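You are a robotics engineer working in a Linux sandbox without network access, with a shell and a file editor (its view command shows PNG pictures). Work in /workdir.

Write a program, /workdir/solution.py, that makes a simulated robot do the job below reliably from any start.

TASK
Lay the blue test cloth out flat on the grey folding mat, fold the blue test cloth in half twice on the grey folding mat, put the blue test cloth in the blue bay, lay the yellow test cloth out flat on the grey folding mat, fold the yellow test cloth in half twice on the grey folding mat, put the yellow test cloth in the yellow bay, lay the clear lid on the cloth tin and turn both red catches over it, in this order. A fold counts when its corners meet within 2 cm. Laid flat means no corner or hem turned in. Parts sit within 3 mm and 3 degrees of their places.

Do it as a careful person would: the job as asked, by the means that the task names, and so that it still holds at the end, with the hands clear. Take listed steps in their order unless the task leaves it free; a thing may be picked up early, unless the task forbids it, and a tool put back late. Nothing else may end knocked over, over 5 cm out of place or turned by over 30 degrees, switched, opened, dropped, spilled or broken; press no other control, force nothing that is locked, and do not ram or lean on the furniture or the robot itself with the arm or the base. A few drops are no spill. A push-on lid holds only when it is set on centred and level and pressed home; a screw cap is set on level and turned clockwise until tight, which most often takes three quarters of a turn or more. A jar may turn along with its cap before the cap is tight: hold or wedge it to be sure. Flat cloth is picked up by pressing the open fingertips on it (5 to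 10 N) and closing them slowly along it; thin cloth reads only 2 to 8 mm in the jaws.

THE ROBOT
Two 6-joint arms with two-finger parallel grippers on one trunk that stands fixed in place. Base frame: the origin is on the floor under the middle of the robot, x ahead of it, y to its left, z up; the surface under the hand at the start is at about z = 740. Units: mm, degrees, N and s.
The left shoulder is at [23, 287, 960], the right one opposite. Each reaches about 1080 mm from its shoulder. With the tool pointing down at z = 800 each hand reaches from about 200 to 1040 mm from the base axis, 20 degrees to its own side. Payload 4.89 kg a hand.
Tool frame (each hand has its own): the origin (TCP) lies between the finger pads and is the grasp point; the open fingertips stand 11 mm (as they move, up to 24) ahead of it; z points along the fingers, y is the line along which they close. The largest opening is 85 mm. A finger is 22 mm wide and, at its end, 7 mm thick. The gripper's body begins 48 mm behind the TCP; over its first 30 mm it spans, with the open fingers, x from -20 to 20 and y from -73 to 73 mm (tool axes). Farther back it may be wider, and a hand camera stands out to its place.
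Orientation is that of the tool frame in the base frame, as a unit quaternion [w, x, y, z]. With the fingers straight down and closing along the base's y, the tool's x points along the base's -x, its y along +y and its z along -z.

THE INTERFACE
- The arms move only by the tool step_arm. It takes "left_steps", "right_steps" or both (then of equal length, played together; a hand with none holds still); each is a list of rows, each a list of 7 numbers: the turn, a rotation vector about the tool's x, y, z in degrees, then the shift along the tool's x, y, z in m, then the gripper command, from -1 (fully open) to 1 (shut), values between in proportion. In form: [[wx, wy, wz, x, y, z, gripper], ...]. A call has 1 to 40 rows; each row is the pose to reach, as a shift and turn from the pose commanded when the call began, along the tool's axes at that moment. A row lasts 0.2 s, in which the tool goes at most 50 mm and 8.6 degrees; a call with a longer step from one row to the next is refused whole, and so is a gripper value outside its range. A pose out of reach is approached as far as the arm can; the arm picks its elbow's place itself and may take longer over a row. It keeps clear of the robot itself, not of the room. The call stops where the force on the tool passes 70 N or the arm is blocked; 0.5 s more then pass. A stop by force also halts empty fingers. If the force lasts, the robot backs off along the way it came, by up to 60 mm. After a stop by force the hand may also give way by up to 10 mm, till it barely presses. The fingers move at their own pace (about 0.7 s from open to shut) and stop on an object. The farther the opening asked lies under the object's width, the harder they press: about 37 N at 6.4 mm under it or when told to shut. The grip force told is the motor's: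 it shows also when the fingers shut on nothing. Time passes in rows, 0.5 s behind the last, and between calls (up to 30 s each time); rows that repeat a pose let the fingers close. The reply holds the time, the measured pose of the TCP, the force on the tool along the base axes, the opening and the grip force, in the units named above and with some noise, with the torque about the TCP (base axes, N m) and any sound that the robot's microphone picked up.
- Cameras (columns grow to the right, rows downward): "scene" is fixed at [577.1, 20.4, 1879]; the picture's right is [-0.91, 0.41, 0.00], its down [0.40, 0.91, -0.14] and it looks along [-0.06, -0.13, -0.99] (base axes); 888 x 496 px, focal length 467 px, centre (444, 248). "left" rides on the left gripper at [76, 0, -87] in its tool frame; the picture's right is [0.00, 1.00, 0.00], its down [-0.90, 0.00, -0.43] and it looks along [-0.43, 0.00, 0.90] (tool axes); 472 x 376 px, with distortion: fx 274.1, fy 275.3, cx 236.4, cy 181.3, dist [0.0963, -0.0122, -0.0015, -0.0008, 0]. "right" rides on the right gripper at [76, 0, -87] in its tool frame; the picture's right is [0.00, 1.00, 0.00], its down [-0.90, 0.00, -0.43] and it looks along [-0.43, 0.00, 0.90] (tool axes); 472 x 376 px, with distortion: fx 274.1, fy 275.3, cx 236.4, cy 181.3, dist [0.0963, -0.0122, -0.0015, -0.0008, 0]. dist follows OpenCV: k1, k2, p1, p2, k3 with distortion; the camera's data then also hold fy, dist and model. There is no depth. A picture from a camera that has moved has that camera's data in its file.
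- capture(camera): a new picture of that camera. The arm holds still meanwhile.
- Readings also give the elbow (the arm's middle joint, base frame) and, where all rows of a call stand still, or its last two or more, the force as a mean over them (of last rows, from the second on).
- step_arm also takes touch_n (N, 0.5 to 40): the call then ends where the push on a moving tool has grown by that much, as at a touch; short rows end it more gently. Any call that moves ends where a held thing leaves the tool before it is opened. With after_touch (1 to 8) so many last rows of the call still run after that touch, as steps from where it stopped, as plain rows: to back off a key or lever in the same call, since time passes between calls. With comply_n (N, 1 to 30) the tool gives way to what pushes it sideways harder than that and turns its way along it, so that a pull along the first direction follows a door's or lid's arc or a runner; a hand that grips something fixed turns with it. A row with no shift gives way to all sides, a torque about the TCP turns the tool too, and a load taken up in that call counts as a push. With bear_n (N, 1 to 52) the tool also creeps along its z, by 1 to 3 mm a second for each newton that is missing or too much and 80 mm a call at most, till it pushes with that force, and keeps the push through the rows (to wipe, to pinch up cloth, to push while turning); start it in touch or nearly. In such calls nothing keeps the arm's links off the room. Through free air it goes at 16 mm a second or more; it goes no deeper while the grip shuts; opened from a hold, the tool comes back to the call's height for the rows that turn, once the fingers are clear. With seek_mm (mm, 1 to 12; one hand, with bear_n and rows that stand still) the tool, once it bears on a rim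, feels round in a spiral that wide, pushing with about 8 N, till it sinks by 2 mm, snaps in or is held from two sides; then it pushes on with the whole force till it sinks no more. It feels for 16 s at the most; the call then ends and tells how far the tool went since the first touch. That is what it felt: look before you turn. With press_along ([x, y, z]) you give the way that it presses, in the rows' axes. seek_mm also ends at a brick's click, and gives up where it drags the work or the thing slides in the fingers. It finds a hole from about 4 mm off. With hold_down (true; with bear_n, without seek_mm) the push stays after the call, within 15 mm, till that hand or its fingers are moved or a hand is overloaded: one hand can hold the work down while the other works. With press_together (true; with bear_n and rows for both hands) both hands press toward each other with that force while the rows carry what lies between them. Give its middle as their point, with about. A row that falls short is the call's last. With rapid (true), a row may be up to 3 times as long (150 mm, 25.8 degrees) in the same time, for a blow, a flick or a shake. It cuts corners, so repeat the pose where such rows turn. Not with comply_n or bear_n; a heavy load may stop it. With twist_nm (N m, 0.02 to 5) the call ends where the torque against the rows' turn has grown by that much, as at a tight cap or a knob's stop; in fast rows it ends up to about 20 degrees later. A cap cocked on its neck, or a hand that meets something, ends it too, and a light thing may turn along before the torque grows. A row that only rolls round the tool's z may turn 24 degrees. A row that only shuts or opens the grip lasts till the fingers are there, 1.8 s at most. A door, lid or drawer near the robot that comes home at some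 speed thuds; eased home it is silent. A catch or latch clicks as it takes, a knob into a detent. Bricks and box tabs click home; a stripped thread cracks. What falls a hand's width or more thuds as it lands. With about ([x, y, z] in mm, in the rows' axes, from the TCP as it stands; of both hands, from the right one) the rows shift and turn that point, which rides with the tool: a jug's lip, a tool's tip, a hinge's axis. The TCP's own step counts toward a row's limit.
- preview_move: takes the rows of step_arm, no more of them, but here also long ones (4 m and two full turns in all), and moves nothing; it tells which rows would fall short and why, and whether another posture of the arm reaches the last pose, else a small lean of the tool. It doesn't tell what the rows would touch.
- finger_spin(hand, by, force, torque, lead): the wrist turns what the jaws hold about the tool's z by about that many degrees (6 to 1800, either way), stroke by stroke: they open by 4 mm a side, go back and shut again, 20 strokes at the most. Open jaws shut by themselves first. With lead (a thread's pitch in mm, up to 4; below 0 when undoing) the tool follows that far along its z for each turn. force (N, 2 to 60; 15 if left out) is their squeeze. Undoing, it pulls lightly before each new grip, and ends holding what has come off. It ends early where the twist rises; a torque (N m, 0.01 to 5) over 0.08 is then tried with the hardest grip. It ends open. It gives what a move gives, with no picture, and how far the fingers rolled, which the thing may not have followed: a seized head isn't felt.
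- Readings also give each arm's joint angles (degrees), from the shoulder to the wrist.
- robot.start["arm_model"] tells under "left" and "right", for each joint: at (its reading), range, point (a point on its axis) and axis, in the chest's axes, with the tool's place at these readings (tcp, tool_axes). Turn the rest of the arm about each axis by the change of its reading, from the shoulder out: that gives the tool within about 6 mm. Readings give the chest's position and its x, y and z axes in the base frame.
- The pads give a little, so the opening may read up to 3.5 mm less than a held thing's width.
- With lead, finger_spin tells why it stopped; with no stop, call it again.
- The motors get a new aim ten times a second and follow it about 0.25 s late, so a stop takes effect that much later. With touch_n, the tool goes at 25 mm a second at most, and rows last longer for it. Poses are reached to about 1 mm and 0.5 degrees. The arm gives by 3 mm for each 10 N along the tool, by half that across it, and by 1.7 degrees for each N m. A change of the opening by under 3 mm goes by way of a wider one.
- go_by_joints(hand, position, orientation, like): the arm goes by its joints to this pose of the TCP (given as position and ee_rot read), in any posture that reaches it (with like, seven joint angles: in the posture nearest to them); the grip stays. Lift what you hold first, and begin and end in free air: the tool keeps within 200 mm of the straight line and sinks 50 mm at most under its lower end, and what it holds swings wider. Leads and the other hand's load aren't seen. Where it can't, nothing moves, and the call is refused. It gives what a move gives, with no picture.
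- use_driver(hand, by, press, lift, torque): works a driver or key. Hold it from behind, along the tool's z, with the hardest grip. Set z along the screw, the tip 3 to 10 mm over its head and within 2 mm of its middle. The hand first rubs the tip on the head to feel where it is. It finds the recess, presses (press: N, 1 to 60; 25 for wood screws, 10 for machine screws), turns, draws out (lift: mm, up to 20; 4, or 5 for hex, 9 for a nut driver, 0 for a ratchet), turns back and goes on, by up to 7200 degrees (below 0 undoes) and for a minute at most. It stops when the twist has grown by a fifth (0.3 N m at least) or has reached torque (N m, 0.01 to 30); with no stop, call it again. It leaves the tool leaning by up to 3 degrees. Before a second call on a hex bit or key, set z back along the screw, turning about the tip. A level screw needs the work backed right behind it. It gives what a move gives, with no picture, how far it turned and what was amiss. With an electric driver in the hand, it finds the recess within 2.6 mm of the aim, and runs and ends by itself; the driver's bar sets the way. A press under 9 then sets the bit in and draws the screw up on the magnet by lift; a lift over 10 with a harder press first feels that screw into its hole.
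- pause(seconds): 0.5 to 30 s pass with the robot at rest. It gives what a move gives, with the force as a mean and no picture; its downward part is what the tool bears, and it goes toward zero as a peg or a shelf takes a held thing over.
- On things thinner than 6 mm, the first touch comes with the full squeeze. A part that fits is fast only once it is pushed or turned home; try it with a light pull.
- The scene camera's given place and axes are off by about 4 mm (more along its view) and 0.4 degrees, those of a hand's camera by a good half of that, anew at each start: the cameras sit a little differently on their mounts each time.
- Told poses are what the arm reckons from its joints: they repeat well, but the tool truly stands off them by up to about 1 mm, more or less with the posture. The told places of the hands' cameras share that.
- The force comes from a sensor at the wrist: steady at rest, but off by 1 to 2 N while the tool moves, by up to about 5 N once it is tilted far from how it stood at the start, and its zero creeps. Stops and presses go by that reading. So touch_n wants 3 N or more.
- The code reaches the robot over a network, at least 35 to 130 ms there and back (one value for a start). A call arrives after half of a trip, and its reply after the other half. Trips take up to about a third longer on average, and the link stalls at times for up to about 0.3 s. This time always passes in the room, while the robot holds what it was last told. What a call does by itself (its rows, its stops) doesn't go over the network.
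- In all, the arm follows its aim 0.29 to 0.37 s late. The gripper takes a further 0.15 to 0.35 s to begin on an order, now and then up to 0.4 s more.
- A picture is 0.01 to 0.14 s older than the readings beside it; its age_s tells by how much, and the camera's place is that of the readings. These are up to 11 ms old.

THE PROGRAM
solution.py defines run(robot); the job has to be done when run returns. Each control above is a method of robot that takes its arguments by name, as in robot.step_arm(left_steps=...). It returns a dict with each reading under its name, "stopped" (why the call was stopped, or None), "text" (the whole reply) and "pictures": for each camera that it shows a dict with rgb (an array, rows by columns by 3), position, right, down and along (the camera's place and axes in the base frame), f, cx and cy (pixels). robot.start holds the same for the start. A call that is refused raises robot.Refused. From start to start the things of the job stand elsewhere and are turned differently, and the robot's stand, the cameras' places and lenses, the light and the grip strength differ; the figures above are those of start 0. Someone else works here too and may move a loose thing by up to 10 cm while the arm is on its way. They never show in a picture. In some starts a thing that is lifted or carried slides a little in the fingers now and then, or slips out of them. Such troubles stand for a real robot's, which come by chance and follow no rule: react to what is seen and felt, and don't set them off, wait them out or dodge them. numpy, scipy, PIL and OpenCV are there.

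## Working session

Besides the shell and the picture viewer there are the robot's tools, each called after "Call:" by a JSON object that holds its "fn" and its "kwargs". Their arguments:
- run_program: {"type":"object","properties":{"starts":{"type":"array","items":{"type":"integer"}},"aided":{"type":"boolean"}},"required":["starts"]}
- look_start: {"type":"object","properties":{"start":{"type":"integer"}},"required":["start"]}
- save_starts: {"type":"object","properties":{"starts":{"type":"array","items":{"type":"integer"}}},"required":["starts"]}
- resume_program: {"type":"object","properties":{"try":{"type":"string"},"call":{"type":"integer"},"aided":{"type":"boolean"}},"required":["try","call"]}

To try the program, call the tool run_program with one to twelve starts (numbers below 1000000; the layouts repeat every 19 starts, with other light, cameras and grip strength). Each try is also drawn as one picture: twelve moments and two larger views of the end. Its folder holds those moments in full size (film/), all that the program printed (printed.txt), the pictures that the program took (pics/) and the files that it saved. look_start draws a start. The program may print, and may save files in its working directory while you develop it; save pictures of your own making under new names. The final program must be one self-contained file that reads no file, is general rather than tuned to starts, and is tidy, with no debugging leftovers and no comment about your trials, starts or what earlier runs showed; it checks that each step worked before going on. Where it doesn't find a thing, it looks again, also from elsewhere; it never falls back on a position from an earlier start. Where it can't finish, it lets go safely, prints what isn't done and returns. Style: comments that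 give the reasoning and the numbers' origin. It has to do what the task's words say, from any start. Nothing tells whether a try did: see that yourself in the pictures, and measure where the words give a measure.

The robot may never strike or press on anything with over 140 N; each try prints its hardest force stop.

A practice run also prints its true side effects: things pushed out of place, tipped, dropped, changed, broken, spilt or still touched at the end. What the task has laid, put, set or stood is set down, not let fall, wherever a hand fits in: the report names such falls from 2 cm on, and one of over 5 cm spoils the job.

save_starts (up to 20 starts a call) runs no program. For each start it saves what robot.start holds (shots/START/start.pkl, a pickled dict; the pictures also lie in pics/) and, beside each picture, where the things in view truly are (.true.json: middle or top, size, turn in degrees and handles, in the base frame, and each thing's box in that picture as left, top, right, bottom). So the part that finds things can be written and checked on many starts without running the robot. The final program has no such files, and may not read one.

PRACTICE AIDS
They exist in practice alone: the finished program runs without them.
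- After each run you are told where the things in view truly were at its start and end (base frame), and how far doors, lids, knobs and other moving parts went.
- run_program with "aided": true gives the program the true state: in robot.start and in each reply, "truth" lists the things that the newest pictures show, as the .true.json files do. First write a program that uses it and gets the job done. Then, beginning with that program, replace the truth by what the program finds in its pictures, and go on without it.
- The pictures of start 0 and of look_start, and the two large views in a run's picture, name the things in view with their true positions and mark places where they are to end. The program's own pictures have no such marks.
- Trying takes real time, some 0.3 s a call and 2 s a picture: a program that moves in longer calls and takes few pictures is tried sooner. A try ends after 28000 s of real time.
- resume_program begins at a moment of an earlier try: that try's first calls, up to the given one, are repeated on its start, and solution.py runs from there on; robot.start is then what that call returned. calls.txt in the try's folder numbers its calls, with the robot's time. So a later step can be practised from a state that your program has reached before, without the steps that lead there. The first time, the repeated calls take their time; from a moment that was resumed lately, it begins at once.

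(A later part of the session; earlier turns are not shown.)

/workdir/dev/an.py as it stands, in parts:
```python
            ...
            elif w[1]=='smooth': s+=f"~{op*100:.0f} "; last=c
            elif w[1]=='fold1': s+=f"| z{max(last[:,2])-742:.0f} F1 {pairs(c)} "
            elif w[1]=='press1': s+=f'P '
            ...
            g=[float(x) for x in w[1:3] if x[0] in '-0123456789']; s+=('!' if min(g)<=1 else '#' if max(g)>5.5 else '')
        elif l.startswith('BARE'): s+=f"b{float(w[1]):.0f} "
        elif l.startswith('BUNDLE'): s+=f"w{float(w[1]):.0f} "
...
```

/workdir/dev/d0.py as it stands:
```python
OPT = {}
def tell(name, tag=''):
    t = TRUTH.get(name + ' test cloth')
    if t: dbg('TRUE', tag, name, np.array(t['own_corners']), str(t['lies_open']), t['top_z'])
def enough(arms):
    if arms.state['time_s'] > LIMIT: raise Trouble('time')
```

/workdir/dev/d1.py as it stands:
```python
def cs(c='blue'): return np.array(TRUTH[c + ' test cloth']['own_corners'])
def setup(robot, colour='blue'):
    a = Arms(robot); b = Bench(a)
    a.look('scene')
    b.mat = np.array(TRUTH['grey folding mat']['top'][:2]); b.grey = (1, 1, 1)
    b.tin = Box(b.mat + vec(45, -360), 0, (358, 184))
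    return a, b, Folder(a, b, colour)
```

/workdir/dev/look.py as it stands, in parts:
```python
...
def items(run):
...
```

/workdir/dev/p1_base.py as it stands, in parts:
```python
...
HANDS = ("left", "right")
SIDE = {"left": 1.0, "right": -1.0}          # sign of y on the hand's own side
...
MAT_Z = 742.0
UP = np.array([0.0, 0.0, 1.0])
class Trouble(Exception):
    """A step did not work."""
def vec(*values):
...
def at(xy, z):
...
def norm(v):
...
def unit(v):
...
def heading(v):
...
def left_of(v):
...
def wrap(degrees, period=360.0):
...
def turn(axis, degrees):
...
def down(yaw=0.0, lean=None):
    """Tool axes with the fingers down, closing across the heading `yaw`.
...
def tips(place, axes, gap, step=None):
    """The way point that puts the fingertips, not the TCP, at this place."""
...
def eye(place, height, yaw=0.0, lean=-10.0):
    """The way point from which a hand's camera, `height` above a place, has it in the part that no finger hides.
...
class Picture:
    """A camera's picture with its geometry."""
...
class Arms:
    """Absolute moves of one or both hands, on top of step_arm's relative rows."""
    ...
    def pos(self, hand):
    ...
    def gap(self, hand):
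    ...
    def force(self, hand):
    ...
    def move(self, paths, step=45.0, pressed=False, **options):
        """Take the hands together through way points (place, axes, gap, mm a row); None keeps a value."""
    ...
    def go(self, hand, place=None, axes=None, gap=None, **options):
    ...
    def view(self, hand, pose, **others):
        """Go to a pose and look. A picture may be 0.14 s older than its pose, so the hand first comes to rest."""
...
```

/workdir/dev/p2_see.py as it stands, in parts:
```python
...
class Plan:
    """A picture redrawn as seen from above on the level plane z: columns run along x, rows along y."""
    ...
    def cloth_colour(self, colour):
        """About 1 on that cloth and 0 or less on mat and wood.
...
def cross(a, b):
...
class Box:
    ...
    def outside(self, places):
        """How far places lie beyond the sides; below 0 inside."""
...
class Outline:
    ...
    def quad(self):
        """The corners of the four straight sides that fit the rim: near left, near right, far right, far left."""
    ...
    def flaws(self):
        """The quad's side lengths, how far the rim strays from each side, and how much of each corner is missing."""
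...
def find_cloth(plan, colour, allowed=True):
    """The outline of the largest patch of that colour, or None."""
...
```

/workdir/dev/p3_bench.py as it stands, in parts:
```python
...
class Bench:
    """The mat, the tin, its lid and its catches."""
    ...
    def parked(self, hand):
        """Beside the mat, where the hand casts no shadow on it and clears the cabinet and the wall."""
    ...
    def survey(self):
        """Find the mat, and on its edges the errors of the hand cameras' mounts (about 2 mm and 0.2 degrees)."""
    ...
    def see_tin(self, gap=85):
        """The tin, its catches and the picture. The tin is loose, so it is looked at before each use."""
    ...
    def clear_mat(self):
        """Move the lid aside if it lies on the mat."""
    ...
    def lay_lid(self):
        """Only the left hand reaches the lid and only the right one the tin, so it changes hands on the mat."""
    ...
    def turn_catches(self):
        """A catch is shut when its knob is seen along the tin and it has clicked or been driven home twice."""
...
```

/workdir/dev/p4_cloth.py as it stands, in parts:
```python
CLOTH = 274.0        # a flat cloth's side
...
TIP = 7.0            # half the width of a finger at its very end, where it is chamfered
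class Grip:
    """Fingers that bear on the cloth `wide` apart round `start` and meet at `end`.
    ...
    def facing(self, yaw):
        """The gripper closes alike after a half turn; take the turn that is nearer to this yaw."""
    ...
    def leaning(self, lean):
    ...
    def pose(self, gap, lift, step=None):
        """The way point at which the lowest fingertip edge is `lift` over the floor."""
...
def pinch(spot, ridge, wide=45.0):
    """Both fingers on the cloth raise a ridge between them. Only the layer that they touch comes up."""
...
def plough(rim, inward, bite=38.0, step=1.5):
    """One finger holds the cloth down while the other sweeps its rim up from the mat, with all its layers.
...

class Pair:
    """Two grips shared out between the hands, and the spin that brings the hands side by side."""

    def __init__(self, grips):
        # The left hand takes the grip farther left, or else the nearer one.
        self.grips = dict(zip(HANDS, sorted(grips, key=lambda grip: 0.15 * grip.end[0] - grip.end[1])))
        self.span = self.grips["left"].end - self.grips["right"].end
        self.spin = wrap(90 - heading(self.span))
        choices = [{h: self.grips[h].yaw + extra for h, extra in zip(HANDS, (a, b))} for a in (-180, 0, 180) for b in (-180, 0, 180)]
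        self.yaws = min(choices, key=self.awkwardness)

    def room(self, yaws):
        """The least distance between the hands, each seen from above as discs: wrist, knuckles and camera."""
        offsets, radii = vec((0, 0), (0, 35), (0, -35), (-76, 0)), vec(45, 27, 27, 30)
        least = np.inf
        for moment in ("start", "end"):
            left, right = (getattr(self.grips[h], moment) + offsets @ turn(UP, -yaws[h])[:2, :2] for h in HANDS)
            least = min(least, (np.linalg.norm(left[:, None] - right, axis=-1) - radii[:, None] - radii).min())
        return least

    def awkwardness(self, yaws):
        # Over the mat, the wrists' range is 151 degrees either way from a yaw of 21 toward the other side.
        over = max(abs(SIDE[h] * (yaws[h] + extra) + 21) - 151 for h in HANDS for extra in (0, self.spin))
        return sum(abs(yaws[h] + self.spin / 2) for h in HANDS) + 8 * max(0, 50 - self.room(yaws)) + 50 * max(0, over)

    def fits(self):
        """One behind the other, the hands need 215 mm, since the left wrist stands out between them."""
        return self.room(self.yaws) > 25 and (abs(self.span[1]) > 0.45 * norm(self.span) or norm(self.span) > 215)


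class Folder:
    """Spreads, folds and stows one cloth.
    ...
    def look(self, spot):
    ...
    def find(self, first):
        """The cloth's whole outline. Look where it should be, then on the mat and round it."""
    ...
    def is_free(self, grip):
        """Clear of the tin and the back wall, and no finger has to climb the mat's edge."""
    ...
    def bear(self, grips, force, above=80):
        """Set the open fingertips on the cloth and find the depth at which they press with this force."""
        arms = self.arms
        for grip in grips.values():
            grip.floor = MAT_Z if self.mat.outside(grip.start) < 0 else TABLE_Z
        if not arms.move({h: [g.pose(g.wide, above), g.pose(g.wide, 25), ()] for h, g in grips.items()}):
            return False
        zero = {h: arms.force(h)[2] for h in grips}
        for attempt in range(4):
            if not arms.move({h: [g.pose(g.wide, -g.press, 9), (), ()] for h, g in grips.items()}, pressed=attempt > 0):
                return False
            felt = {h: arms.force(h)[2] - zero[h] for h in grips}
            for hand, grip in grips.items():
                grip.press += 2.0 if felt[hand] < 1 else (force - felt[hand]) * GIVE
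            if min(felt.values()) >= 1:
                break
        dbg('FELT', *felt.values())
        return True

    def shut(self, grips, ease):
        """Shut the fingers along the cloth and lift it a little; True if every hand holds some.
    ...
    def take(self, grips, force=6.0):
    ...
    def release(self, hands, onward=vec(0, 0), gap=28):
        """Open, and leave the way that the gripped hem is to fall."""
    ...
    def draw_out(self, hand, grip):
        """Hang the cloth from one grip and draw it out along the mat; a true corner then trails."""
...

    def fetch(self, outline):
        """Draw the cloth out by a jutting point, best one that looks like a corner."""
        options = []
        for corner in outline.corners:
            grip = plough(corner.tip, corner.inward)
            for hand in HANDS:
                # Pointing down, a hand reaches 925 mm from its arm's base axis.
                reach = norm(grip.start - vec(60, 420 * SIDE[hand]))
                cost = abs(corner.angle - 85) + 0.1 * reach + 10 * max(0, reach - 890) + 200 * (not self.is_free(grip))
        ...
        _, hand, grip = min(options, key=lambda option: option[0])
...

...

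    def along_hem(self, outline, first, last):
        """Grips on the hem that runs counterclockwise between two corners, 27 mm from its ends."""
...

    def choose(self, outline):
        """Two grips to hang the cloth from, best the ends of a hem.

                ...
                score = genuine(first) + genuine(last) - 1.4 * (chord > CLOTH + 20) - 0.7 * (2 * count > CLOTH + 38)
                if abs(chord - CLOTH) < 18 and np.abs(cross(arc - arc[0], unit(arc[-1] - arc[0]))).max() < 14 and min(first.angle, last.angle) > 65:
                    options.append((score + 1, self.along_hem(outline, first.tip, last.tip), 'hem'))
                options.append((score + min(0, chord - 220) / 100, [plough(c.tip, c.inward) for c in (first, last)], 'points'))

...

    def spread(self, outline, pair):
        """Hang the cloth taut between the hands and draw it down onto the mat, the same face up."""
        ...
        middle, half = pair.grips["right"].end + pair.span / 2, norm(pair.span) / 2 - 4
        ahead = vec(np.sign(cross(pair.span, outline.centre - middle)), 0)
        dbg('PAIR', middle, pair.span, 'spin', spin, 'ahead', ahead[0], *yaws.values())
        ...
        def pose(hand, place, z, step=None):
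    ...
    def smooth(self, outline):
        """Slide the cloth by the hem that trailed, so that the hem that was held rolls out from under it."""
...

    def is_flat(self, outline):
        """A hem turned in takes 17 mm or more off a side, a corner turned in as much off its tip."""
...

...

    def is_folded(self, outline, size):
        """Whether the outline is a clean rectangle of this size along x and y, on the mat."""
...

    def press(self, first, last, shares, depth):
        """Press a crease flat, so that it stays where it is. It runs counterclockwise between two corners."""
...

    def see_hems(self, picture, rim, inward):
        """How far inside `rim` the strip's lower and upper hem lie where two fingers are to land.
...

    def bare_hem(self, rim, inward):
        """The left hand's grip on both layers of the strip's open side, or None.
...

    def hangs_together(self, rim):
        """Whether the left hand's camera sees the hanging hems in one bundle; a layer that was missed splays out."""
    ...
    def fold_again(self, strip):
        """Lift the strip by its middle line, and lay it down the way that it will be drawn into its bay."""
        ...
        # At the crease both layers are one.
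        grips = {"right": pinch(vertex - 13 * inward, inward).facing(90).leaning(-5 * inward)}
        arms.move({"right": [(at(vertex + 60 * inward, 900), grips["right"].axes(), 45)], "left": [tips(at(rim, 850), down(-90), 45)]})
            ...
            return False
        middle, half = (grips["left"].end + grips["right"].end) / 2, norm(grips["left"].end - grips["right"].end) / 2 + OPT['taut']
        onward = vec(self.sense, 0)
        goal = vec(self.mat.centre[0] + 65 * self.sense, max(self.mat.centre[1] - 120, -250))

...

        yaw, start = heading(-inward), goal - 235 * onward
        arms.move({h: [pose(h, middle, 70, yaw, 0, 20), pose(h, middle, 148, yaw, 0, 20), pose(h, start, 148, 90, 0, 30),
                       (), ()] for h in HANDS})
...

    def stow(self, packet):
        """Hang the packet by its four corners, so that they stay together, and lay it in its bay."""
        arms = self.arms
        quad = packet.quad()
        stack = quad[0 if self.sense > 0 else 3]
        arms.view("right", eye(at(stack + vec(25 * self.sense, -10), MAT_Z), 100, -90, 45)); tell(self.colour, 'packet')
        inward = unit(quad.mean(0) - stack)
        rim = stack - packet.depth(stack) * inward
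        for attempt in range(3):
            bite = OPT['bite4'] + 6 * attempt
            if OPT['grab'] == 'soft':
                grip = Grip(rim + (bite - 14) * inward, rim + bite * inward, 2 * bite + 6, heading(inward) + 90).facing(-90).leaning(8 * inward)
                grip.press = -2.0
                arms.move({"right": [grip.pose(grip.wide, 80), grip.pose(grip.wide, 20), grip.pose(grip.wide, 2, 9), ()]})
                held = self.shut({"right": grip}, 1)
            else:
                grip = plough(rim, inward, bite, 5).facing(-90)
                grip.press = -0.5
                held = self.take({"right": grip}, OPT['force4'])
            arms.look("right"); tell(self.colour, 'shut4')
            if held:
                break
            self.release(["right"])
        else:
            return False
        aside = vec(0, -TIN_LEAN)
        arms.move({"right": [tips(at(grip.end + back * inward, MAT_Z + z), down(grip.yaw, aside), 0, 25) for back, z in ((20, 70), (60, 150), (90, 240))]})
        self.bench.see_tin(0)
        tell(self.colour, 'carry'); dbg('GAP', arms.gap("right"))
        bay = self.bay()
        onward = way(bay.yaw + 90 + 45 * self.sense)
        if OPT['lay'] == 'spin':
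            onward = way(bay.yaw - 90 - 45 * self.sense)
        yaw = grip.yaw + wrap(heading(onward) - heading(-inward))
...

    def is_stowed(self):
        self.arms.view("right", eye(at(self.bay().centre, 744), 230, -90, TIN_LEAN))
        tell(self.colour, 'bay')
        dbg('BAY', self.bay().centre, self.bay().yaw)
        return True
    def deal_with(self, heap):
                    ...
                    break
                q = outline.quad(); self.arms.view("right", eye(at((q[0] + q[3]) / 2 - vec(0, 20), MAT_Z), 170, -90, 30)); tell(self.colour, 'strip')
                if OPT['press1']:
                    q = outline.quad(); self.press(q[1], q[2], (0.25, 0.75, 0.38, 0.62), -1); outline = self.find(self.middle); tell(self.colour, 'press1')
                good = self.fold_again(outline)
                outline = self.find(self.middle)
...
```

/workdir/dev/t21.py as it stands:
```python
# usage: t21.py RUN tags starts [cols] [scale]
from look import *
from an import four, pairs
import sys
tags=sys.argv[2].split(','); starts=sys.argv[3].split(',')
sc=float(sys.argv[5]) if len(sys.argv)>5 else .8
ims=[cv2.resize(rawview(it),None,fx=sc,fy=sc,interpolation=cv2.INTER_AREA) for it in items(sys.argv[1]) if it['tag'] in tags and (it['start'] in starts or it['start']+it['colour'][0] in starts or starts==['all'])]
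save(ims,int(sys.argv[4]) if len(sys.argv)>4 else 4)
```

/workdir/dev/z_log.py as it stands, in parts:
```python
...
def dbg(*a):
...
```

```bash
cd /workdir/dev; cat > h2.py <<'E'
def run(robot):
    a, b, f = setup(robot)
    o = f.find(f.middle); q = o.quad(); tell('blue', 'start')
    def iron(corner, inward, depth, hold, tag, ins=13):
        ax = down(wrap(heading(inward) + 90, 180))
        P = lambda d, z, step=None: tips(at(corner + d * inward, MAT_Z + z), ax, 0, step)
        a.move({'right': [P(55, 60), P(55, 4.5, 20), P(ins, 4.5, 12), P(ins, -depth, 4)] + [()] * hold})
        F = a.force('right')
        a.move({'right': [P(ins, 50, 20), ()]}, pressed=True)
        a.look('right'); dbg('RES', tag, 'F', F, (cs()[:, 2] - 742))
    def idx(k): return int(np.argmin(np.linalg.norm(q - cs()[k, :2], axis=1)))
    for k in (3, 1, 0):
        c = q[idx(k)]; iron(c, unit(q.mean(0) - c), 1, 3, f'iron{k}')
    a.view('right', eye(at(q[idx(3)], MAT_Z), 150, 0, 10)); tell('blue', 'close')
    c = q[idx(3)]; iron(c, unit(q.mean(0) - c), 5, 15, 'hard3')
    c = q[idx(3)]; iron(c, unit(q.mean(0) - c), 3, 3, 'deep3', 26)
    c = q[idx(1)]; iron(c, unit(q.mean(0) - c), 5, 3, 'hard1', 7)
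    o = f.find(f.middle); q = o.quad(); tell('blue', 'after')
    # a nip on the clean corner, then a plough
    for kind in ('nip', 'plough'):
        c = cs()[2, :2]; inward = unit(q.mean(0) - c)
        g = pinch(c + 52 * inward, left_of(inward)) if kind == 'nip' else plough(c, inward)
        f.take({'right': g})
        a.move({'right': [g.pose(0, 60), (), (), g.pose(0, 10, 15)]})
        f.release(['right'], -inward)
        a.view('right', eye(at(c, MAT_Z), 150, 0, 10)); tell('blue', kind); dbg('RES', kind, cs()[:, 2] - 742)
        c = cs()[2, :2]
        iron(c, inward, 2, 3, 'iron after ' + kind)
        a.view('right', eye(at(c, MAT_Z), 150, 0, 10)); tell('blue', kind + 'iron')
E
./mk.sh p1_base.py p2_see.py p3_bench.py p4_cloth.py d0.py d1.py h2.py
```

```text
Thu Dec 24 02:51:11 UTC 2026
```

Call:
{"fn": "resume_program", "kwargs": {"try": "055_start119", "call": 57, "aided": true}}

```text
start 119: the program ran to its end; ended at 214 s after 52 calls; force stops 1, the hardest at 70 N; side effects: none; picture: runs/057_start119/film.png
truly, at the start (base frame, mm): blue test cloth middle [875.0, 34.0, 754.0], its own corners [[784.0, 32.0, 741.0], [775.0, -30.0, 741.0], [936.0, -93.0, 746.0], [994.0, 109.0, 748.0]], 40% lying open; grey folding mat top [545.0, -82.0, 742.0], turned -90.0 degrees; blue bay top [500.0, -442.0, 744.0], turned -90.0 degrees; yellow test cloth middle [836.0, -211.0, 755.0], its own corners [[810.0, -181.0, 741.0], [755.0, -236.0, 756.0], [874.0, -329.0, 741.0], [922.0, -182.0, 741.0]], 32% lying open; yellow bay top [680.0, -442.0, 744.0], turned -90.0 degrees; clear tin lid middle [616.0, 320.0, 757.0], turned -86.0 degrees; cloth tin middle [590.0, -442.0, 765.0], turned -90.0 degrees; front turn catch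 middle [398.0, -438.0, 800.0], turned to -0.0 degrees (shut 0.0, open 90.0); back turn catch middle [782.0, -438.0, 800.0], turned to 0.0 degrees (shut 0.0, open 90.0)
truly, at the end (base frame, mm): blue test cloth middle [525.0, -89.0, 744.0], its own corners [[388.0, 49.0, 745.0], [395.0, -224.0, 751.0], [635.0, -213.0, 743.0], [660.0, 39.0, 755.0]], 96% lying open; grey folding mat top [545.0, -82.0, 742.0], turned -90.0 degrees; blue bay top [500.0, -442.0, 744.0], turned -90.0 degrees; yellow test cloth middle [836.0, -211.0, 755.0], its own corners [[810.0, -181.0, 741.0], [755.0, -236.0, 756.0], [874.0, -329.0, 741.0], [922.0, -182.0, 741.0]], 32% lying open; yellow bay top [680.0, -442.0, 744.0], turned -90.0 degrees; clear tin lid middle [616.0, 320.0, 757.0], turned -86.0 degrees; cloth tin middle [590.0, -442.0, 765.0], turned -90.0 degrees; back turn catch middle [782.0, -438.0, 800.0], turned to 0.0 degrees (shut 0.0, open 90.0)
truly, parts that move: front turn catch turns from 0 (shut) to 90 (open) degrees: -0 at the start, -0 to -0 on the way, -0 at the end; back turn catch turns from 0 (shut) to 90 (open) degrees: 0 at the start, 0 to 0 on the way, 0 at the end
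```

```bash
cd /workdir/dev; grep -h "RES\|TRUE\|GRIP\|Error" ../runs/057*/log.txt | cut -c1-200; python3 t21.py 057 close,nip,nipiron,plough,ploughiron,after all 3 0.9
```

```text
TRUE start blue [[384.0, 51.0, 746.0], [392.0, -213.0, 754.0], [658.0, -213.0, 743.0], [651.0, 46.0, 766.0]] 0.98 766.0
RES iron3 F [-1.0, -0.3, 3.3] [4.0, 12.0, 1.0, 13.0]
RES iron1 F [-1.4, -0.5, 3.0] [4.0, 9.0, 1.0, 13.0]
RES iron0 F [0.7, -1.0, 2.2] [4.0, 9.0, 1.0, 13.0]
TRUE close blue [[384.0, 51.0, 746.0], [387.0, -222.0, 751.0], [658.0, -213.0, 743.0], [656.0, 54.0, 755.0]] 0.99 755.0
RES hard3 F [-2.7, -1.6, 10.2] [4.0, 9.0, 1.0, 13.0]
RES deep3 F [-1.5, -0.2, 6.9] [4.0, 9.0, 1.0, 13.0]
RES hard1 F [-0.6, -0.1, 0.7] [4.0, 9.0, 1.0, 13.0]
TRUE after blue [[384.0, 51.0, 746.0], [387.0, -222.0, 751.0], [658.0, -213.0, 743.0], [656.0, 54.0, 755.0]] 0.99 755.0
GRIP 0.0
TRUE nip blue [[384.0, 50.0, 746.0], [390.0, -222.0, 751.0], [651.0, -213.0, 743.0], [656.0, 54.0, 755.0]] 0.97 755.0
RES nip [4.0, 9.0, 1.0, 13.0]
RES iron after nip F [-2.5, 0.7, 5.4] [4.0, 9.0, 1.0, 13.0]
TRUE nipiron blue [[384.0, 50.0, 746.0], [390.0, -222.0, 751.0], [652.0, -213.0, 743.0], [656.0, 54.0, 755.0]] 0.97 755.0
GRIP 1.5
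TRUE plough blue [[385.0, 49.0, 745.0], [395.0, -224.0, 751.0], [634.0, -213.0, 751.0], [657.0, 44.0, 756.0]] 0.93 767.0
RES plough [3.0, 9.0, 9.0, 14.0]
RES iron after plough F [-2.5, 1.2, 6.0] [3.0, 9.0, 1.0, 13.0]
TRUE ploughiron blue [[388.0, 49.0, 745.0], [395.0, -224.0, 751.0], [635.0, -213.0, 743.0], [660.0, 39.0, 755.0]] 0.96 756.0
6
```

View /workdir/dev/v/s.jpg

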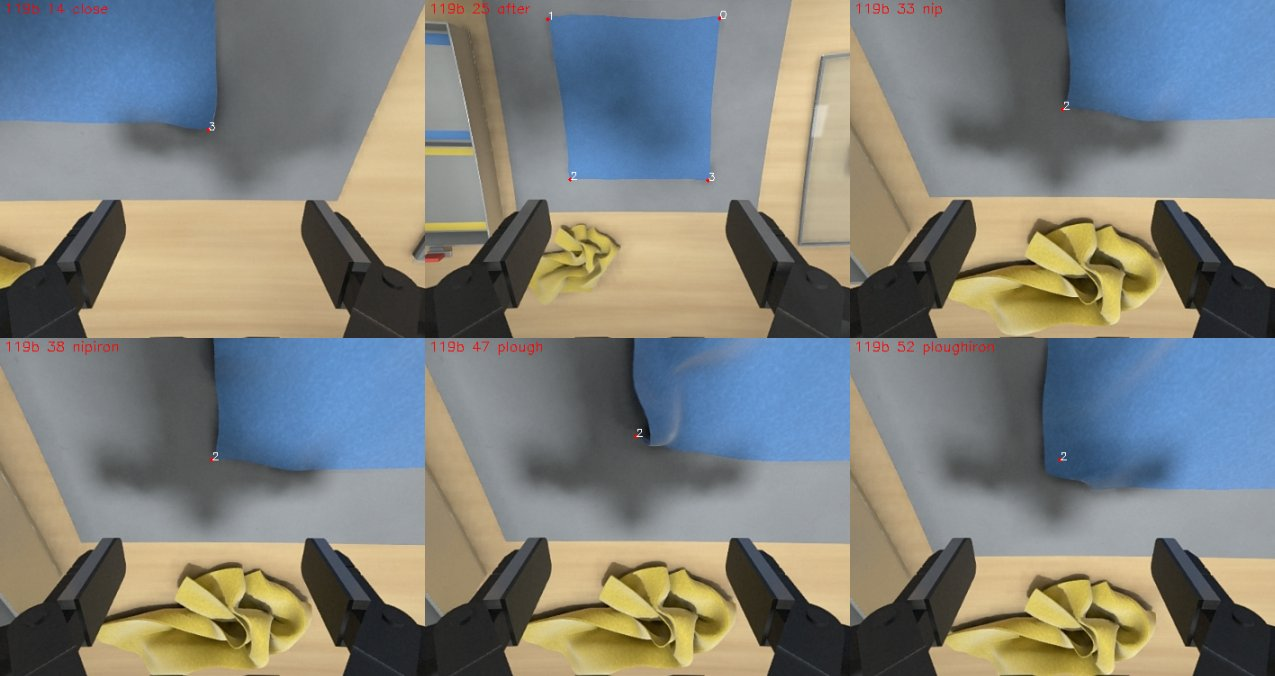

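```bash
cd /workdir/dev; cut -c1-220 ../runs/057*/log.txt | sed -n 1,70p
```

```text
[1 1s t=None] capture  {'camera': 'scene'}
[2 2s t=115.6] step_arm 3  l:[425.0, 258.4, 1020.2] F[0.4, -0.6, -0.1] T[0.09, 0.04] g50.2/0.1 r:[556.8, -80.0, 1103.2] F[-0.3, -0.6, -0.2] T[0.08, -0.03] g85.1/0.1
[3 3s t=None] capture  {'camera': 'right'}
TRUE start blue [[384.0, 51.0, 746.0], [392.0, -213.0, 754.0], [658.0, -213.0, 743.0], [651.0, 46.0, 766.0]] 0.98 766.0
[4 10s t=120.4] step_arm 19  r:[646.1, 47.3, 767.1] F[-1.0, -0.3, 3.3] T[-0.03, -0.03] g0.0/26.6
[5 13s t=121.9] step_arm 4  r:[646.0, 47.4, 816.7] F[-0.1, 0.4, -0.8] T[-0.06, 0.0] g0.0/26.8
[6 14s t=None] capture  {'camera': 'right'}
RES iron3 F [-1.0, -0.3, 3.3] [4.0, 12.0, 1.0, 13.0]
[7 23s t=127.7] step_arm 20  r:[383.9, -212.7, 768.4] F[-1.4, -0.5, 3.0] T[0.09, -0.16] g0.0/26.3
[8 26s t=130.1] step_arm 4  r:[383.9, -212.5, 815.8] F[0.0, 0.0, -1.0] T[0.0, -0.01] g0.0/26.5
[9 27s t=None] capture  {'camera': 'right'}
RES iron1 F [-1.4, -0.5, 3.0] [4.0, 9.0, 1.0, 13.0]
[10 35s t=135.7] step_arm 24  r:[394.1, 40.6, 767.1] F[0.7, -1.0, 2.2] T[-0.02, 0.0] g0.0/26.5
[11 38s t=137.2] step_arm 4  r:[393.5, 40.3, 816.3] F[-0.3, 0.1, -0.6] T[-0.01, -0.04] g0.0/26.3
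[12 39s t=None] capture  {'camera': 'right'}
RES iron0 F [0.7, -1.0, 2.2] [4.0, 9.0, 1.0, 13.0]
[13 41s t=139.8] step_arm 9  r:[672.3, 56.0, 819.5] F[-0.9, -0.2, -0.3] T[0.02, -0.13] g85.1/0.0
[14 42s t=None] capture  {'camera': 'right'}
TRUE close blue [[384.0, 51.0, 746.0], [387.0, -222.0, 751.0], [658.0, -213.0, 743.0], [656.0, 54.0, 755.0]] 0.99 755.0
[15 54s t=147.0] step_arm 32  r:[645.9, 47.3, 766.8] F[-2.7, -1.6, 10.2] T[-0.1, 0.07] g0.0/26.7
[16 58s t=148.5] step_arm 4  r:[645.7, 47.3, 816.5] F[-0.8, 0.2, -0.7] T[-0.03, -0.11] g0.0/26.5
[17 59s t=None] capture  {'camera': 'right'}
RES hard3 F [-2.7, -1.6, 10.2] [4.0, 9.0, 1.0, 13.0]
[18 65s t=151.7] step_arm 12  r:[637.3, 38.3, 766.9] F[-1.5, -0.2, 6.9] T[-0.09, -0.02] g0.0/26.9
[19 68s t=153.2] step_arm 4  r:[636.8, 37.8, 816.2] F[-0.5, 0.0, -0.6] T[-0.02, -0.08] g0.0/26.2
[20 68s t=None] capture  {'camera': 'right'}
RES deep3 F [-1.5, -0.2, 6.9] [4.0, 9.0, 1.0, 13.0]
[21 76s t=157.8] step_arm 20  r:[380.6, -215.5, 767.2] F[-0.6, -0.1, 0.7] T[0.01, -0.08] g0.0/26.9 STOP stopped in row 20 (right hand): the force on the tool passed its limit
[22 79s t=159.3] step_arm 4  r:[379.9, -217.2, 814.5] F[0.3, 0.9, 0.0] T[-0.11, 0.06] g0.0/26.3
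[23 80s t=None] capture  {'camera': 'right'}
RES hard1 F [-0.6, -0.1, 0.7] [4.0, 9.0, 1.0, 13.0]
[24 82s t=162.2] step_arm 11  l:[424.9, 258.4, 1020.2] F[0.3, -0.7, 0.2] T[0.11, 0.04] g50.2/0.0 r:[556.8, -79.9, 1103.6] F[0.1, -0.7, -1.1] T[0.1, 0.05] g84.7/0.0
[25 83s t=None] capture  {'camera': 'right'}
TRUE after blue [[384.0, 51.0, 746.0], [387.0, -222.0, 751.0], [658.0, -213.0, 743.0], [656.0, 54.0, 755.0]] 0.99 755.0
[26 86s t=165.2] step_arm 10  r:[621.4, -176.9, 789.1] F[-0.2, 0.7, 0.3] T[-0.09, -0.03] g44.8/0.0
[27 88s t=167.0] step_arm 5  r:[619.7, -177.2, 764.5] F[-1.2, -0.2, 5.8] T[-0.09, 0.02] g45.2/0.5
FELT 5.5
[28 95s t=170.4] step_arm 9  r:[620.3, -177.3, 767.8] F[-0.5, -0.3, -0.2] T[0.06, -0.06] g0.0/15.6 STOP stopped in row 9 (right hand): the held thing left the tool; the comma
[29 96s t=171.6] step_arm 2  r:[620.3, -177.4, 786.4] F[0.2, 0.7, -1.2] T[-0.09, 0.04] g0.0/16.1
GRIP 0.0
[30 98s t=173.7] step_arm 7  r:[619.8, -177.6, 776.7] F[0.3, 0.0, -0.2] T[0.0, 0.05] g0.0/15.7
[31 100s t=176.2] step_arm 6  r:[640.7, -198.4, 846.0] F[-0.6, 0.0, -0.6] T[0.02, -0.08] g28.1/0.2
[32 102s t=178.7] step_arm 9  r:[675.6, -213.5, 820.1] F[-0.3, 0.0, -0.3] T[-0.03, -0.05] g85.1/0.2
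[33 103s t=None] capture  {'camera': 'right'}
TRUE nip blue [[384.0, 50.0, 746.0], [390.0, -222.0, 751.0], [651.0, -213.0, 743.0], [656.0, 54.0, 755.0]] 0.97 755.0
RES nip [4.0, 9.0, 1.0, 13.0]
[34 109s t=183.3] step_arm 19  r:[641.2, -203.4, 766.9] F[-2.5, 0.7, 5.4] T[0.01, -0.07] g0.0/23.8
[35 111s t=184.8] step_arm 4  r:[641.1, -203.5, 816.5] F[-0.4, 0.5, -0.2] T[-0.06, -0.04] g0.0/23.7
[36 112s t=None] capture  {'camera': 'right'}
RES iron after nip F [-2.5, 0.7, 5.4] [4.0, 9.0, 1.0, 13.0]
[37 114s t=187.3] step_arm 9  r:[668.1, -213.4, 819.3] F[-0.5, 0.3, -0.6] T[-0.06, -0.09] g85.1/0.1
[38 115s t=None] capture  {'camera': 'right'}
TRUE nipiron blue [[384.0, 50.0, 746.0], [390.0, -222.0, 751.0], [652.0, -213.0, 743.0], [656.0, 54.0, 755.0]] 0.97 755.0
[39 117s t=190.1] step_arm 10  r:[643.1, -204.2, 789.0] F[-0.3, 0.3, 0.7] T[-0.03, -0.03] g50.5/0.0
[40 120s t=191.8] step_arm 5  r:[643.1, -204.3, 763.3] F[0.4, -0.4, 1.0] T[0.04, -0.02] g50.5/0.5
[41 122s t=193.1] step_arm 3  r:[643.1, -204.3, 763.2] F[-0.4, 0.0, 5.2] T[-0.11, 0.02] g50.5/0.6
FELT 4.5
[42 131s t=196.0] step_arm 9  r:[626.2, -187.6, 767.1] F[-0.1, -0.8, 0.6] T[0.06, -0.05] g1.5/32.7
[43 134s t=197.1] step_arm 2  r:[625.9, -187.7, 787.5] F[-0.6, 0.6, -0.4] T[-0.05, -0.07] g1.5/32.6
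GRIP 1.5
[44 140s t=199.3] step_arm 7  r:[626.3, -187.2, 778.8] F[-0.1, 0.1, 7.6] T[0.11, 0.01] g1.5/33.1
[45 148s t=202.4] step_arm 6  r:[647.4, -208.0, 845.7] F[0.3, 0.2, 0.2] T[-0.02, 0.05] g27.7/0.0
[46 151s t=205.1] step_arm 10  r:[668.7, -212.7, 820.1] F[0.1, 0.0, -0.6] T[-0.01, -0.01] g84.7/0.0
[47 152s t=None] capture  {'camera': 'right'}
TRUE plough blue [[385.0, 49.0, 745.0], [395.0, -224.0, 751.0], [634.0, -213.0, 751.0], [657.0, 44.0, 756.0]] 0.93 767.0
RES plough [3.0, 9.0, 9.0, 14.0]
[48 159s t=209.7] step_arm 19  r:[624.7, -204.0, 767.2] F[-2.5, 1.2, 6.0] T[0.06, -0.08] g0.0/23.0
[49 162s t=211.2] step_arm 4  r:[625.1, -204.3, 816.8] F[1.1, 0.4, -0.2] T[-0.05, 0.17] g0.0/23.4
[50 164s t=None] capture  {'camera': 'right'}
RES iron after plough F [-2.5, 1.2, 6.0] [3.0, 9.0, 1.0, 13.0]
```

```bash
cd /workdir/dev; cat > t35.py <<'E'
import re,ast,sys
from look import *
exec(open('p1_base.py').read()+open('p2_see.py').read())
for run in ('053','055'):
  for it in items(run):
    if it['tag']!='fold2' or np.ptp(it['c'][:,0])>40 or np.ptp(it['c'][:,1])>40: continue
    pic=Picture(it['cap']['pic']); mat=it['cap']['truth']['grey folding mat']['top']
    plan=Plan(pic,vec(*mat[:2]),vec(220,250),z=745)
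    g=np.median(plan.rgb[plan.seen&(plan.cloth_colour(it['colour'])<.3)&(np.abs(plan.xy-mat[:2])<(170,220)).all(-1)],0)
    plan=Plan(pic,vec(*mat[:2]),vec(220,250),z=745,grey=g)
    o=find_cloth(plan,it['colour']); q=o.quad(); s=-1 if it['colour']=='blue' else 1
    v=q[2 if s>0 else 1]
    L=open(it['dir']+'/log.txt').read().split('\n'); i=[k for k,l in enumerate(L) if l.startswith(f"[{it['n']} ")][0]
    j=[k for k in range(i,len(L)) if L[k].startswith('GRIP')]
    out=''
    if j and run=='053':
        p=ast.literal_eval(re.search(r'r:(\[.*?\])',L[j[0]-1]).group(1)); tip=vec(p[0]-7.4*s,p[1]); out=f"grip-vertex {np.round((tip-v)*(s,1))} {L[j[0]]}"
    print(run,it['start'],it['colour'][0],'vertex-mat',np.round((v-mat[:2])*(s,1)),'len',np.round(o.flaws()[0]),'corner mean from vertex',np.round((it['c'][:,:2].mean(0)-v)*(-s,1)),out)
E
python3 t35.py
```

```text
053 0 b vertex-mat [  -3. -182.] len [131. 136. 141. 140.] corner mean from vertex [141. 120.] grip-vertex [-21.   5.] GRIP 2.0
053 2 b vertex-mat [ 122. -197.] len [141. 134. 135. 144.] corner mean from vertex [  7. 136.] grip-vertex [-139.   21.] GRIP 2.5
053 2 y vertex-mat [  20. -189.] len [143. 140. 140. 141.] corner mean from vertex [138. 131.] grip-vertex [-18.  13.] GRIP 2.8
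053 3 b vertex-mat [ 124. -195.] len [140. 140. 142. 143.] corner mean from vertex [ 10. 133.] grip-vertex [-139.   19.] GRIP 2.0
053 9 b vertex-mat [ 124. -188.] len [139. 141. 139. 142.] corner mean from vertex [  5. 130.] grip-vertex [-140.   11.] GRIP 2.5
053 9 y vertex-mat [  19. -189.] len [140. 143. 138. 142.] corner mean from vertex [136. 131.] grip-vertex [-16.  13.] GRIP 4.0
053 11 b vertex-mat [  -3. -184.] len [133. 145. 134. 137.] corner mean from vertex [136. 128.] grip-vertex [-19.   7.] GRIP 3.7
055 108 y vertex-mat [  70. -240.] len [180. 108. 186. 158.] corner mean from vertex [124. 179.] 
055 110 b vertex-mat [  77. -185.] len [133. 137. 144. 142.] corner mean from vertex [131. 126.] 
055 112 b vertex-mat [  71. -194.] len [137. 127. 140. 140.] corner mean from vertex [121. 136.] 
055 115 b vertex-mat [  82. -193.] len [135. 134. 137. 132.] corner mean from vertex [126. 130.] 
055 115 y vertex-mat [  82. -191.] len [139. 145. 132. 142.] corner mean from vertex [136. 133.] 
055 116 b vertex-mat [  86. -189.] len [136. 139. 138. 147.] corner mean from vertex [139. 134.] 
055 117 b vertex-mat [  91. -186.] len [140. 166. 147. 139.] corner mean from vertex [153. 100.] 
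055 118 b vertex-mat [  84. -203.] len [147. 134. 139. 141.] corner mean from vertex [134. 139.] 
055 118 y vertex-mat [  84. -196.] len [145. 146. 138. 144.] corner mean from vertex [132. 135.] 
055 119 b vertex-mat [  84. -189.] len [132. 136. 143. 137.] corner mean from vertex [138. 124.] 
```

```bash
cd /workdir/dev; cp p4_cloth.py p4_055.py; cat > ed1.py <<'E'
s=open('p4_cloth.py').read()
def rep(a,b,cnt=1):
    global s
    assert s.count(a)==cnt,(a,s.count(a))
    s=s.replace(a,b)
def between(a,b,new):
    global s
    i=s.index(a); j=s.index(b,i); s=s[:i]+new+s[j:]

rep('''class Pair:''','''def nip(tip, inward):
    """A pinch on the top layer behind a jutting point; it lets layers part that a plough would hold together."""
    grip = pinch(tip + 50 * inward, left_of(inward), 50.0)
    grip.press = -2.0
    return grip


class Pair:''')
between('    def fetch(self','    def along_hem','''    def fetch(self, outline, grasp):
        """Draw the cloth out by a jutting point, best one that looks like a corner."""
        options = []
        for corner in outline.corners:
            grip = grasp(corner.tip, corner.inward)
            for hand in HANDS:
                # Pointing down, a hand reaches 925 mm from its arm's base axis.
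                reach = norm(grip.start - vec(60, 420 * SIDE[hand]))
                cost = abs(corner.angle - 85) + 0.1 * reach + 10 * max(0, reach - 890) + 200 * (not self.is_free(grip))
                options.append((cost + 40 * (hand == "left") + 25 * self.random.random(), hand, grip))
        _, hand, grip = min(options, key=lambda option: option[0])
        if hand == "left":
            self.arms.go("right", *self.bench.parked("right"))
        self.draw_out(hand, grip)

    def unfold(self, corner, centre):
        """Open a poor fold by its top layer, near the corner where the layers lie loose."""
        grip = nip(corner, unit(centre - corner))
        grip.press = -2.0 if self.mat.outside(grip.end) < 0 else -8.0
        self.draw_out("right", grip)

''')
rep('def choose(self, outline):','def choose(self, outline, grasp):')
rep("if abs(chord - CLOTH) < 18 and","if -36 < chord - CLOTH < 18 and")
rep("options.append((score + 1, self.along_hem(outline, first.tip, last.tip), 'hem'))","options.append((score + 1 - (grasp is nip), self.along_hem(outline, first.tip, last.tip), 'hem'))")
rep("options.append((score + min(0, chord - 220) / 100, [plough(c.tip, c.inward) for c in (first, last)], 'points'))",
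    "short = min(0, chord - 240) / 50 if outline.area > 0.65 * CLOTH ** 2 else min(0, chord - 220) / 100\n"
    "                options.append((score + short, [grasp(c.tip, c.inward) for c in (first, last)], 'points' if grasp is plough else 'nips'))")
rep('def spread(self, outline, pair):','def spread(self, outline, pair, flip):')
rep("ahead = vec(np.sign(cross(pair.span, outline.centre - middle)), 0)","ahead = vec(np.sign(cross(pair.span, outline.centre - middle)) * (-1 if flip else 1), 0)")
between('    def is_flat(self','    def is_folded','''    def iron(self, outline):
        """Wipe outward just over the corners and press them down: a corner that stands up keeps only a slight bend."""
        quad = outline.quad()
        paths = {h: [] for h in HANDS}
        for hand, corner in zip(HANDS * 2, quad[[0, 1, 3, 2]]):
            inward = unit(quad.mean(0) - corner)
            paths[hand] += [tips(at(corner + depth * inward, MAT_Z + z), down(), 8, step)
                            for depth, z, step in ((65, 50, None), (65, 5, 20), (15, 4.5, 12), (15, -0.5, 3), (15, -0.5, 3), (15, -0.5, 3), (15, 45, 20))]
        self.arms.move(paths)

    def is_spread(self, outline):
        """A hem turned in takes 17 mm or more off a side."""
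        lengths, strays, cuts = outline.flaws()
        dbg('FLAWS', outline.area / CLOTH ** 2 * 100, lengths, strays, cuts)
        return outline.area > 0.96 * CLOTH ** 2 and np.abs(lengths - CLOTH).max() < 14 and self.mat.outside(outline.points).max() < -5

    def is_flat(self, outline, cut):
        """A corner turned in takes 12 mm or more off its tip."""
        lengths, strays, cuts = outline.flaws()
        return self.is_spread(outline) and outline.area > 0.98 * CLOTH ** 2 and np.abs(lengths - CLOTH).max() < 11 and strays.max() < 7 and cuts.max() < cut

    def flatten(self, outline):
        before, stuck, irons = 0.0, 0, 0
        for lay in range(16):
            tell(self.colour, f'it{lay}')
            if not self.is_flat(outline, 9) and outline.area > 0.88 * CLOTH ** 2 and len(self.held) == 2:
                self.smooth(outline)
                outline = self.find(self.middle)
                tell(self.colour, 'smooth')
            flip = False
            if self.is_spread(outline):
                self.iron(outline)
                outline = self.find(self.middle)
                tell(self.colour, 'iron')
                irons += 1
                if self.is_flat(outline, 9 if irons < 3 else 14):
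                    return outline
                flip = OPT['flip'] and outline.flaws()[2].max() > 9
            enough(self.arms)
            share = outline.area / CLOTH ** 2
            stuck, before = (stuck + 1) % 3 if share < min(before + 0.04, 0.86) else 0, share
            grasp = nip if stuck else plough
            pair = self.choose(outline, grasp) if self.mat.outside(outline.centre) < 0 and stuck < 2 else None
            if pair:
                if flip: dbg('FLIP')
                self.spread(outline, pair, flip)
            else:
                dbg('FETCH', stuck)
                self.fetch(outline, grasp if self.mat.outside(outline.centre) < 0 else plough)
                before = 0.0
            outline = self.find(self.middle)
        raise Trouble(f"the {self.colour} cloth does not lie flat")

''')
between('    def press(self','    def see_hems','')
between('    def bare_hem','    def hangs_together','''    def land_on_hem(self, rim, inward):
        """Set the left hand's fingers on the lower layer of the strip's open side; their grip, or None.

        A pinch takes only the layer that it touches and those on it. So the right hand draws the top layer
        back, and the fingers, leaning, set only their edges on the band of lower layer that is then bare.
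        """
        arms = self.arms

        def edge_at(depth):
            return pinch(rim + (depth + TIP * np.cos(np.radians(30))) * inward, inward).facing(-90).leaning(30 * inward)

        holder = pinch(rim + 75 * inward, inward).facing(90).leaning(-12 * inward)
        holder.press, drawn, grip = -1.5, 0.0, None

        def draw(by):
            return (holder.pose(45, -holder.press)[0] + at(by * inward, 0), None, None, 4)

        for attempt in range(4):
            others = {} if attempt else {"right": holder.pose(45, 25)}
            lower, upper = self.see_hems(arms.view("left", edge_at(14).pose(45, 14), **others), rim, inward)
            tell(self.colour, 'hover')
            if upper - lower >= OPT['margin']:
                dbg('BARE', upper - lower, drawn)
                grip = edge_at(lower + OPT['land'])
                grip.press = 0.0
                if not self.bear({"left": grip}, 6.0, 14):
                    grip = None
                break
            # Pressed this lightly, the top layer slides and the lower one stays.
            if drawn > 24 or not (attempt or self.bear({"right": holder}, 3.5, 25)):
                break
            drawn += OPT['margin'] + 3 - (upper - lower)
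            arms.move({"right": [draw(drawn), ()]}, pressed=True)
        if drawn:
            back = draw(drawn - OPT['back'] * min(drawn, max(0, upper - lower - 5)))
            arms.move({"right": [back, (), (back[0] + 25 * UP, None, None, 12)]}, pressed=True)
        return grip

''')
between('        grips = {"right": pinch(vertex','        middle, half = (grips["left"].end','''        arms.move({"right": [(at(vertex + 40 * -inward, 900), down(90), 45)], "left": [tips(at(rim, 850), down(-90), 45)]})
        grips = {"left": self.land_on_hem(rim, inward), "right": pinch(vertex - 13 * inward, inward).facing(90).leaning(-5 * inward)}
        if not (grips["left"] and self.bear({"right": grips["right"]}, 6.0, 25) and self.shut(grips, 2) and max(map(arms.gap, HANDS)) < 5.5):
            self.release(HANDS)
            return False
''')
rep('''norm(grips["left"].end - grips["right"].end) / 2 + OPT['taut']''','''norm(grips["left"].end - grips["right"].end) / 2''')
rep("goal = vec(self.mat.centre[0] + 65 * self.sense, max(self.mat.centre[1] - 120, -250))","goal = vec(self.mat.centre[0] + 10 + 10 * self.sense, max(self.mat.centre[1] - 110, -250))")
rep("goal - 235 * onward","goal - 205 * onward")
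rep("pose(h, start, 148, 90, 0, 30),","pose(h, start + 40 * onward, 148, 90, 0, 30), pose(h, start, 140, 90, 0, 20),")
between('    def stow(self','    def is_stowed','''    def stow(self, packet):
        """Draw the packet by its folded corner, where all four layers are one, along the diagonal of its bay."""
        arms = self.arms
        onward = vec(self.sense, 0)
        quad = packet.quad()
        arms.view("right", eye(at(quad[0 if self.sense > 0 else 3] + vec(25 * self.sense, -10), MAT_Z), 100, -90, 45)); tell(self.colour, 'packet')
        self.bench.see_tin()
        bay = self.bay()
        for attempt in range(3):
            spot = quad[2 if self.sense > 0 else 1] + vec(0, 12 + 5 * attempt) - (17 + 5 * attempt) * onward
            grip = Grip(spot + 12 * onward, spot, 50, 90).facing(90).leaning(-18 * onward)
            grip.press = -2.0
            arms.move({"right": [grip.pose(50, 100), grip.pose(50, 20), grip.pose(50, 2, 9), ()]})
            if self.shut({"right": grip}, 2):
                break
            self.release(["right"])
        else:
            return False
        frame = turn(UP, bay.yaw)[:2, :2] * (self.sense, -1)

        def pose(ahead, across, z, lean, step=25):
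            return tips(at(bay.centre + frame @ (ahead, across), MAT_Z + z), down(90 + bay.yaw, vec(0, -lean)), 0, step)

        high = OPT['high']
        entry = pose(-100, -100, high, 18)
        arms.move({"right": [tips(at(spot + 0.15 * (entry[0][:2] - spot), MAT_Z + 0.6 * high), down(90, vec(0, -10)), 0, 25), entry,
                             pose(-25, -5, min(high, 90), 20), pose(38, 48, 36, 23, 18), pose(60, 58, 18, 23, 12), ()]})
        dbg('GAP', arms.gap("right"))
        place = arms.pos("right")
        arms.move({"right": [(None, None, 22), (), (place + 30 * UP, None, None, 12), (place + vec(0, 50, 130),)]})
        return True

''')
rep('''        dbg('BAY', self''','''        self.arms.view("right", eye(at(self.bay().centre + vec(-45 * self.sense, 45), 744), 130, -90, 0))
        tell(self.colour, 'near')
        dbg('BAY', self''')
between("                q = outline.quad(); self.arms.view","                good = self.fold_again","")
open('p4_cloth.py','w').write(s)
E
python3 ed1.py
cat > f2.py <<'E'
LIMIT = 560
RNG = []
def vary(f):
    pick = lambda *v: v[RNG[0].integers(len(v))]
    f.random = RNG[0]
    OPT.update(margin=pick(8, 10), land=4, back=pick(0, 1), high=pick(75, 120), flip=pick(0, 1, 1))
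    dbg('KW', *[f'{k}={v}' for k, v in OPT.items()])
def run(robot):
    a = Arms(robot); b = Bench(a)
    RNG.append(np.random.default_rng(int(abs(a.pos('right').sum() * 100) + 1000 * robot.start['pictures']['scene']['f'])))
    b.survey(); b.see_tin(); b.clear_mat()
    for colour, off in (('blue', (315, 140)), ('yellow', (340, -130))):
        enough(a)
        Folder(a, b, colour).deal_with(b.mat + off)
    if a.state['time_s'] < LIMIT:
        b.lay_lid(); b.turn_catches(); dbg('DONE')
E
python3 - <<'E'
s=open('/workdir/dev/an.py').read()
s=s.replace("""elif w[1]=='fold1'""","""elif w[1]=='iron': s+=f"i{op*100:.0f} "; last=c
            elif w[1]=='fold1'""").replace("""        elif l.startswith('BARE')""","""        elif l.startswith('FLIP'): s+='F'
        elif l.startswith('FETCH'): s+='f>'
        elif l.startswith('BARE')""")
open('/workdir/dev/an.py','w').write(s)
E
sed -n '/def fold_again/,/def bay/p;/def deal_with/,$p' p4_cloth.py
```

```text
    def fold_again(self, strip):
        """Lift the strip by its middle line, and lay it down the way that it will be drawn into its bay."""
        arms = self.arms
        quad = strip.quad()
        vertex, rim = quad[1:3].mean(0), (quad[0] + quad[3]) / 2
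        inward = left_of(unit(quad[0] - quad[3]))
        # At the crease both layers are one.
        arms.move({"right": [(at(vertex + 40 * -inward, 900), down(90), 45)], "left": [tips(at(rim, 850), down(-90), 45)]})
        grips = {"left": self.land_on_hem(rim, inward), "right": pinch(vertex - 13 * inward, inward).facing(90).leaning(-5 * inward)}
        if not (grips["left"] and self.bear({"right": grips["right"]}, 6.0, 25) and self.shut(grips, 2) and max(map(arms.gap, HANDS)) < 5.5):
            self.release(HANDS)
            return False
        middle, half = (grips["left"].end + grips["right"].end) / 2, norm(grips["left"].end - grips["right"].end) / 2
        onward = vec(self.sense, 0)
        goal = vec(self.mat.centre[0] + 10 + 10 * self.sense, max(self.mat.centre[1] - 110, -250))

        def pose(hand, place, z, yaw=90, tilt=0, step=None):
            lean = -way(yaw) * (grips[hand].lean @ inward) - onward * tilt
            return tips(at(place + SIDE[hand] * half * way(yaw), MAT_Z + z), down(-SIDE[hand] * 90 + yaw - 90, lean), 0, step)

        yaw, start = heading(-inward), goal - 205 * onward
        arms.move({h: [pose(h, middle, 70, yaw, 0, 20), pose(h, middle, 148, yaw, 0, 20), pose(h, start + 40 * onward, 148, 90, 0, 30), pose(h, start, 140, 90, 0, 20),
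                       (), ()] for h in HANDS})
        good = self.hangs_together(start + vec(0, half)) and self.holds(HANDS)
        tell(self.colour, 'hang')
        arms.move({h: [pose(h, goal - 165 * onward, 120, 90, 4, 20), pose(h, goal - 110 * onward, 84, 90, 12, 25), pose(h, goal - 38 * onward, 32, 90, 22, 25),
                       pose(h, goal, 15, 90, 25, 18)] for h in HANDS})
        self.release(HANDS, 0.5 * onward, 24)
        self.held = [goal + vec(0, -half), goal + vec(0, half)]
        return good

    def bay(self):
    def deal_with(self, heap):
        outline = self.find(heap)
        for _ in range(6):
            vary(self)
            flat = self.flatten(outline)
            folded = self.fold_once(flat)
            outline = self.find(self.middle)
            if not folded:
                continue
            tell(self.colour, 'fold1')
            corner = 0 if self.sense > 0 else 3
            for _ in range(3):
                if not self.is_folded(outline, vec(CLOTH + 2, CLOTH / 2)):
                    break
                good = self.fold_again(outline)
                outline = self.find(self.middle)
                tell(self.colour, 'fold2')
                if good and (self.is_folded(outline, vec(140, 140)) or outline.area < 0.31 * CLOTH ** 2) and self.stow(outline):
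                    if self.is_stowed():
                        return
            dbg('REDO')
            enough(self.arms)
            self.unfold(outline.quad()[corner], outline.centre)
            outline = self.find(self.middle)
        raise Trouble(f"the {self.colour} cloth does not fold well")
```

```bash
cd /workdir/dev; sed -i 's/at(vertex + 40 \* -inward, 900)/at(vertex + 60 * inward, 900)/; s/\[g.pose(g.wide, above), g.pose(g.wide, 25), ()\]/[g.pose(g.wide, above), g.pose(g.wide, min(above, 25)), ()]/' p4_cloth.py
cat > h3.py <<'E'
def run(robot):
    a, b, f = setup(robot)
    OPT.update(margin=10, land=4, back=1, high=75, flip=1); dbg('KW a=1')
    o = f.find(f.middle); tell('blue', 'fold1')
    dbg('GOOD', f.fold_again(o))
    o = f.find(f.middle); tell('blue', 'fold2'); f.is_folded(o, vec(140, 140))
    f.stow(o); f.is_stowed()
E
./mk.sh p1_base.py p2_see.py p3_bench.py p4_cloth.py d0.py d1.py h3.py
```

```text
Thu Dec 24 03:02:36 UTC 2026
```

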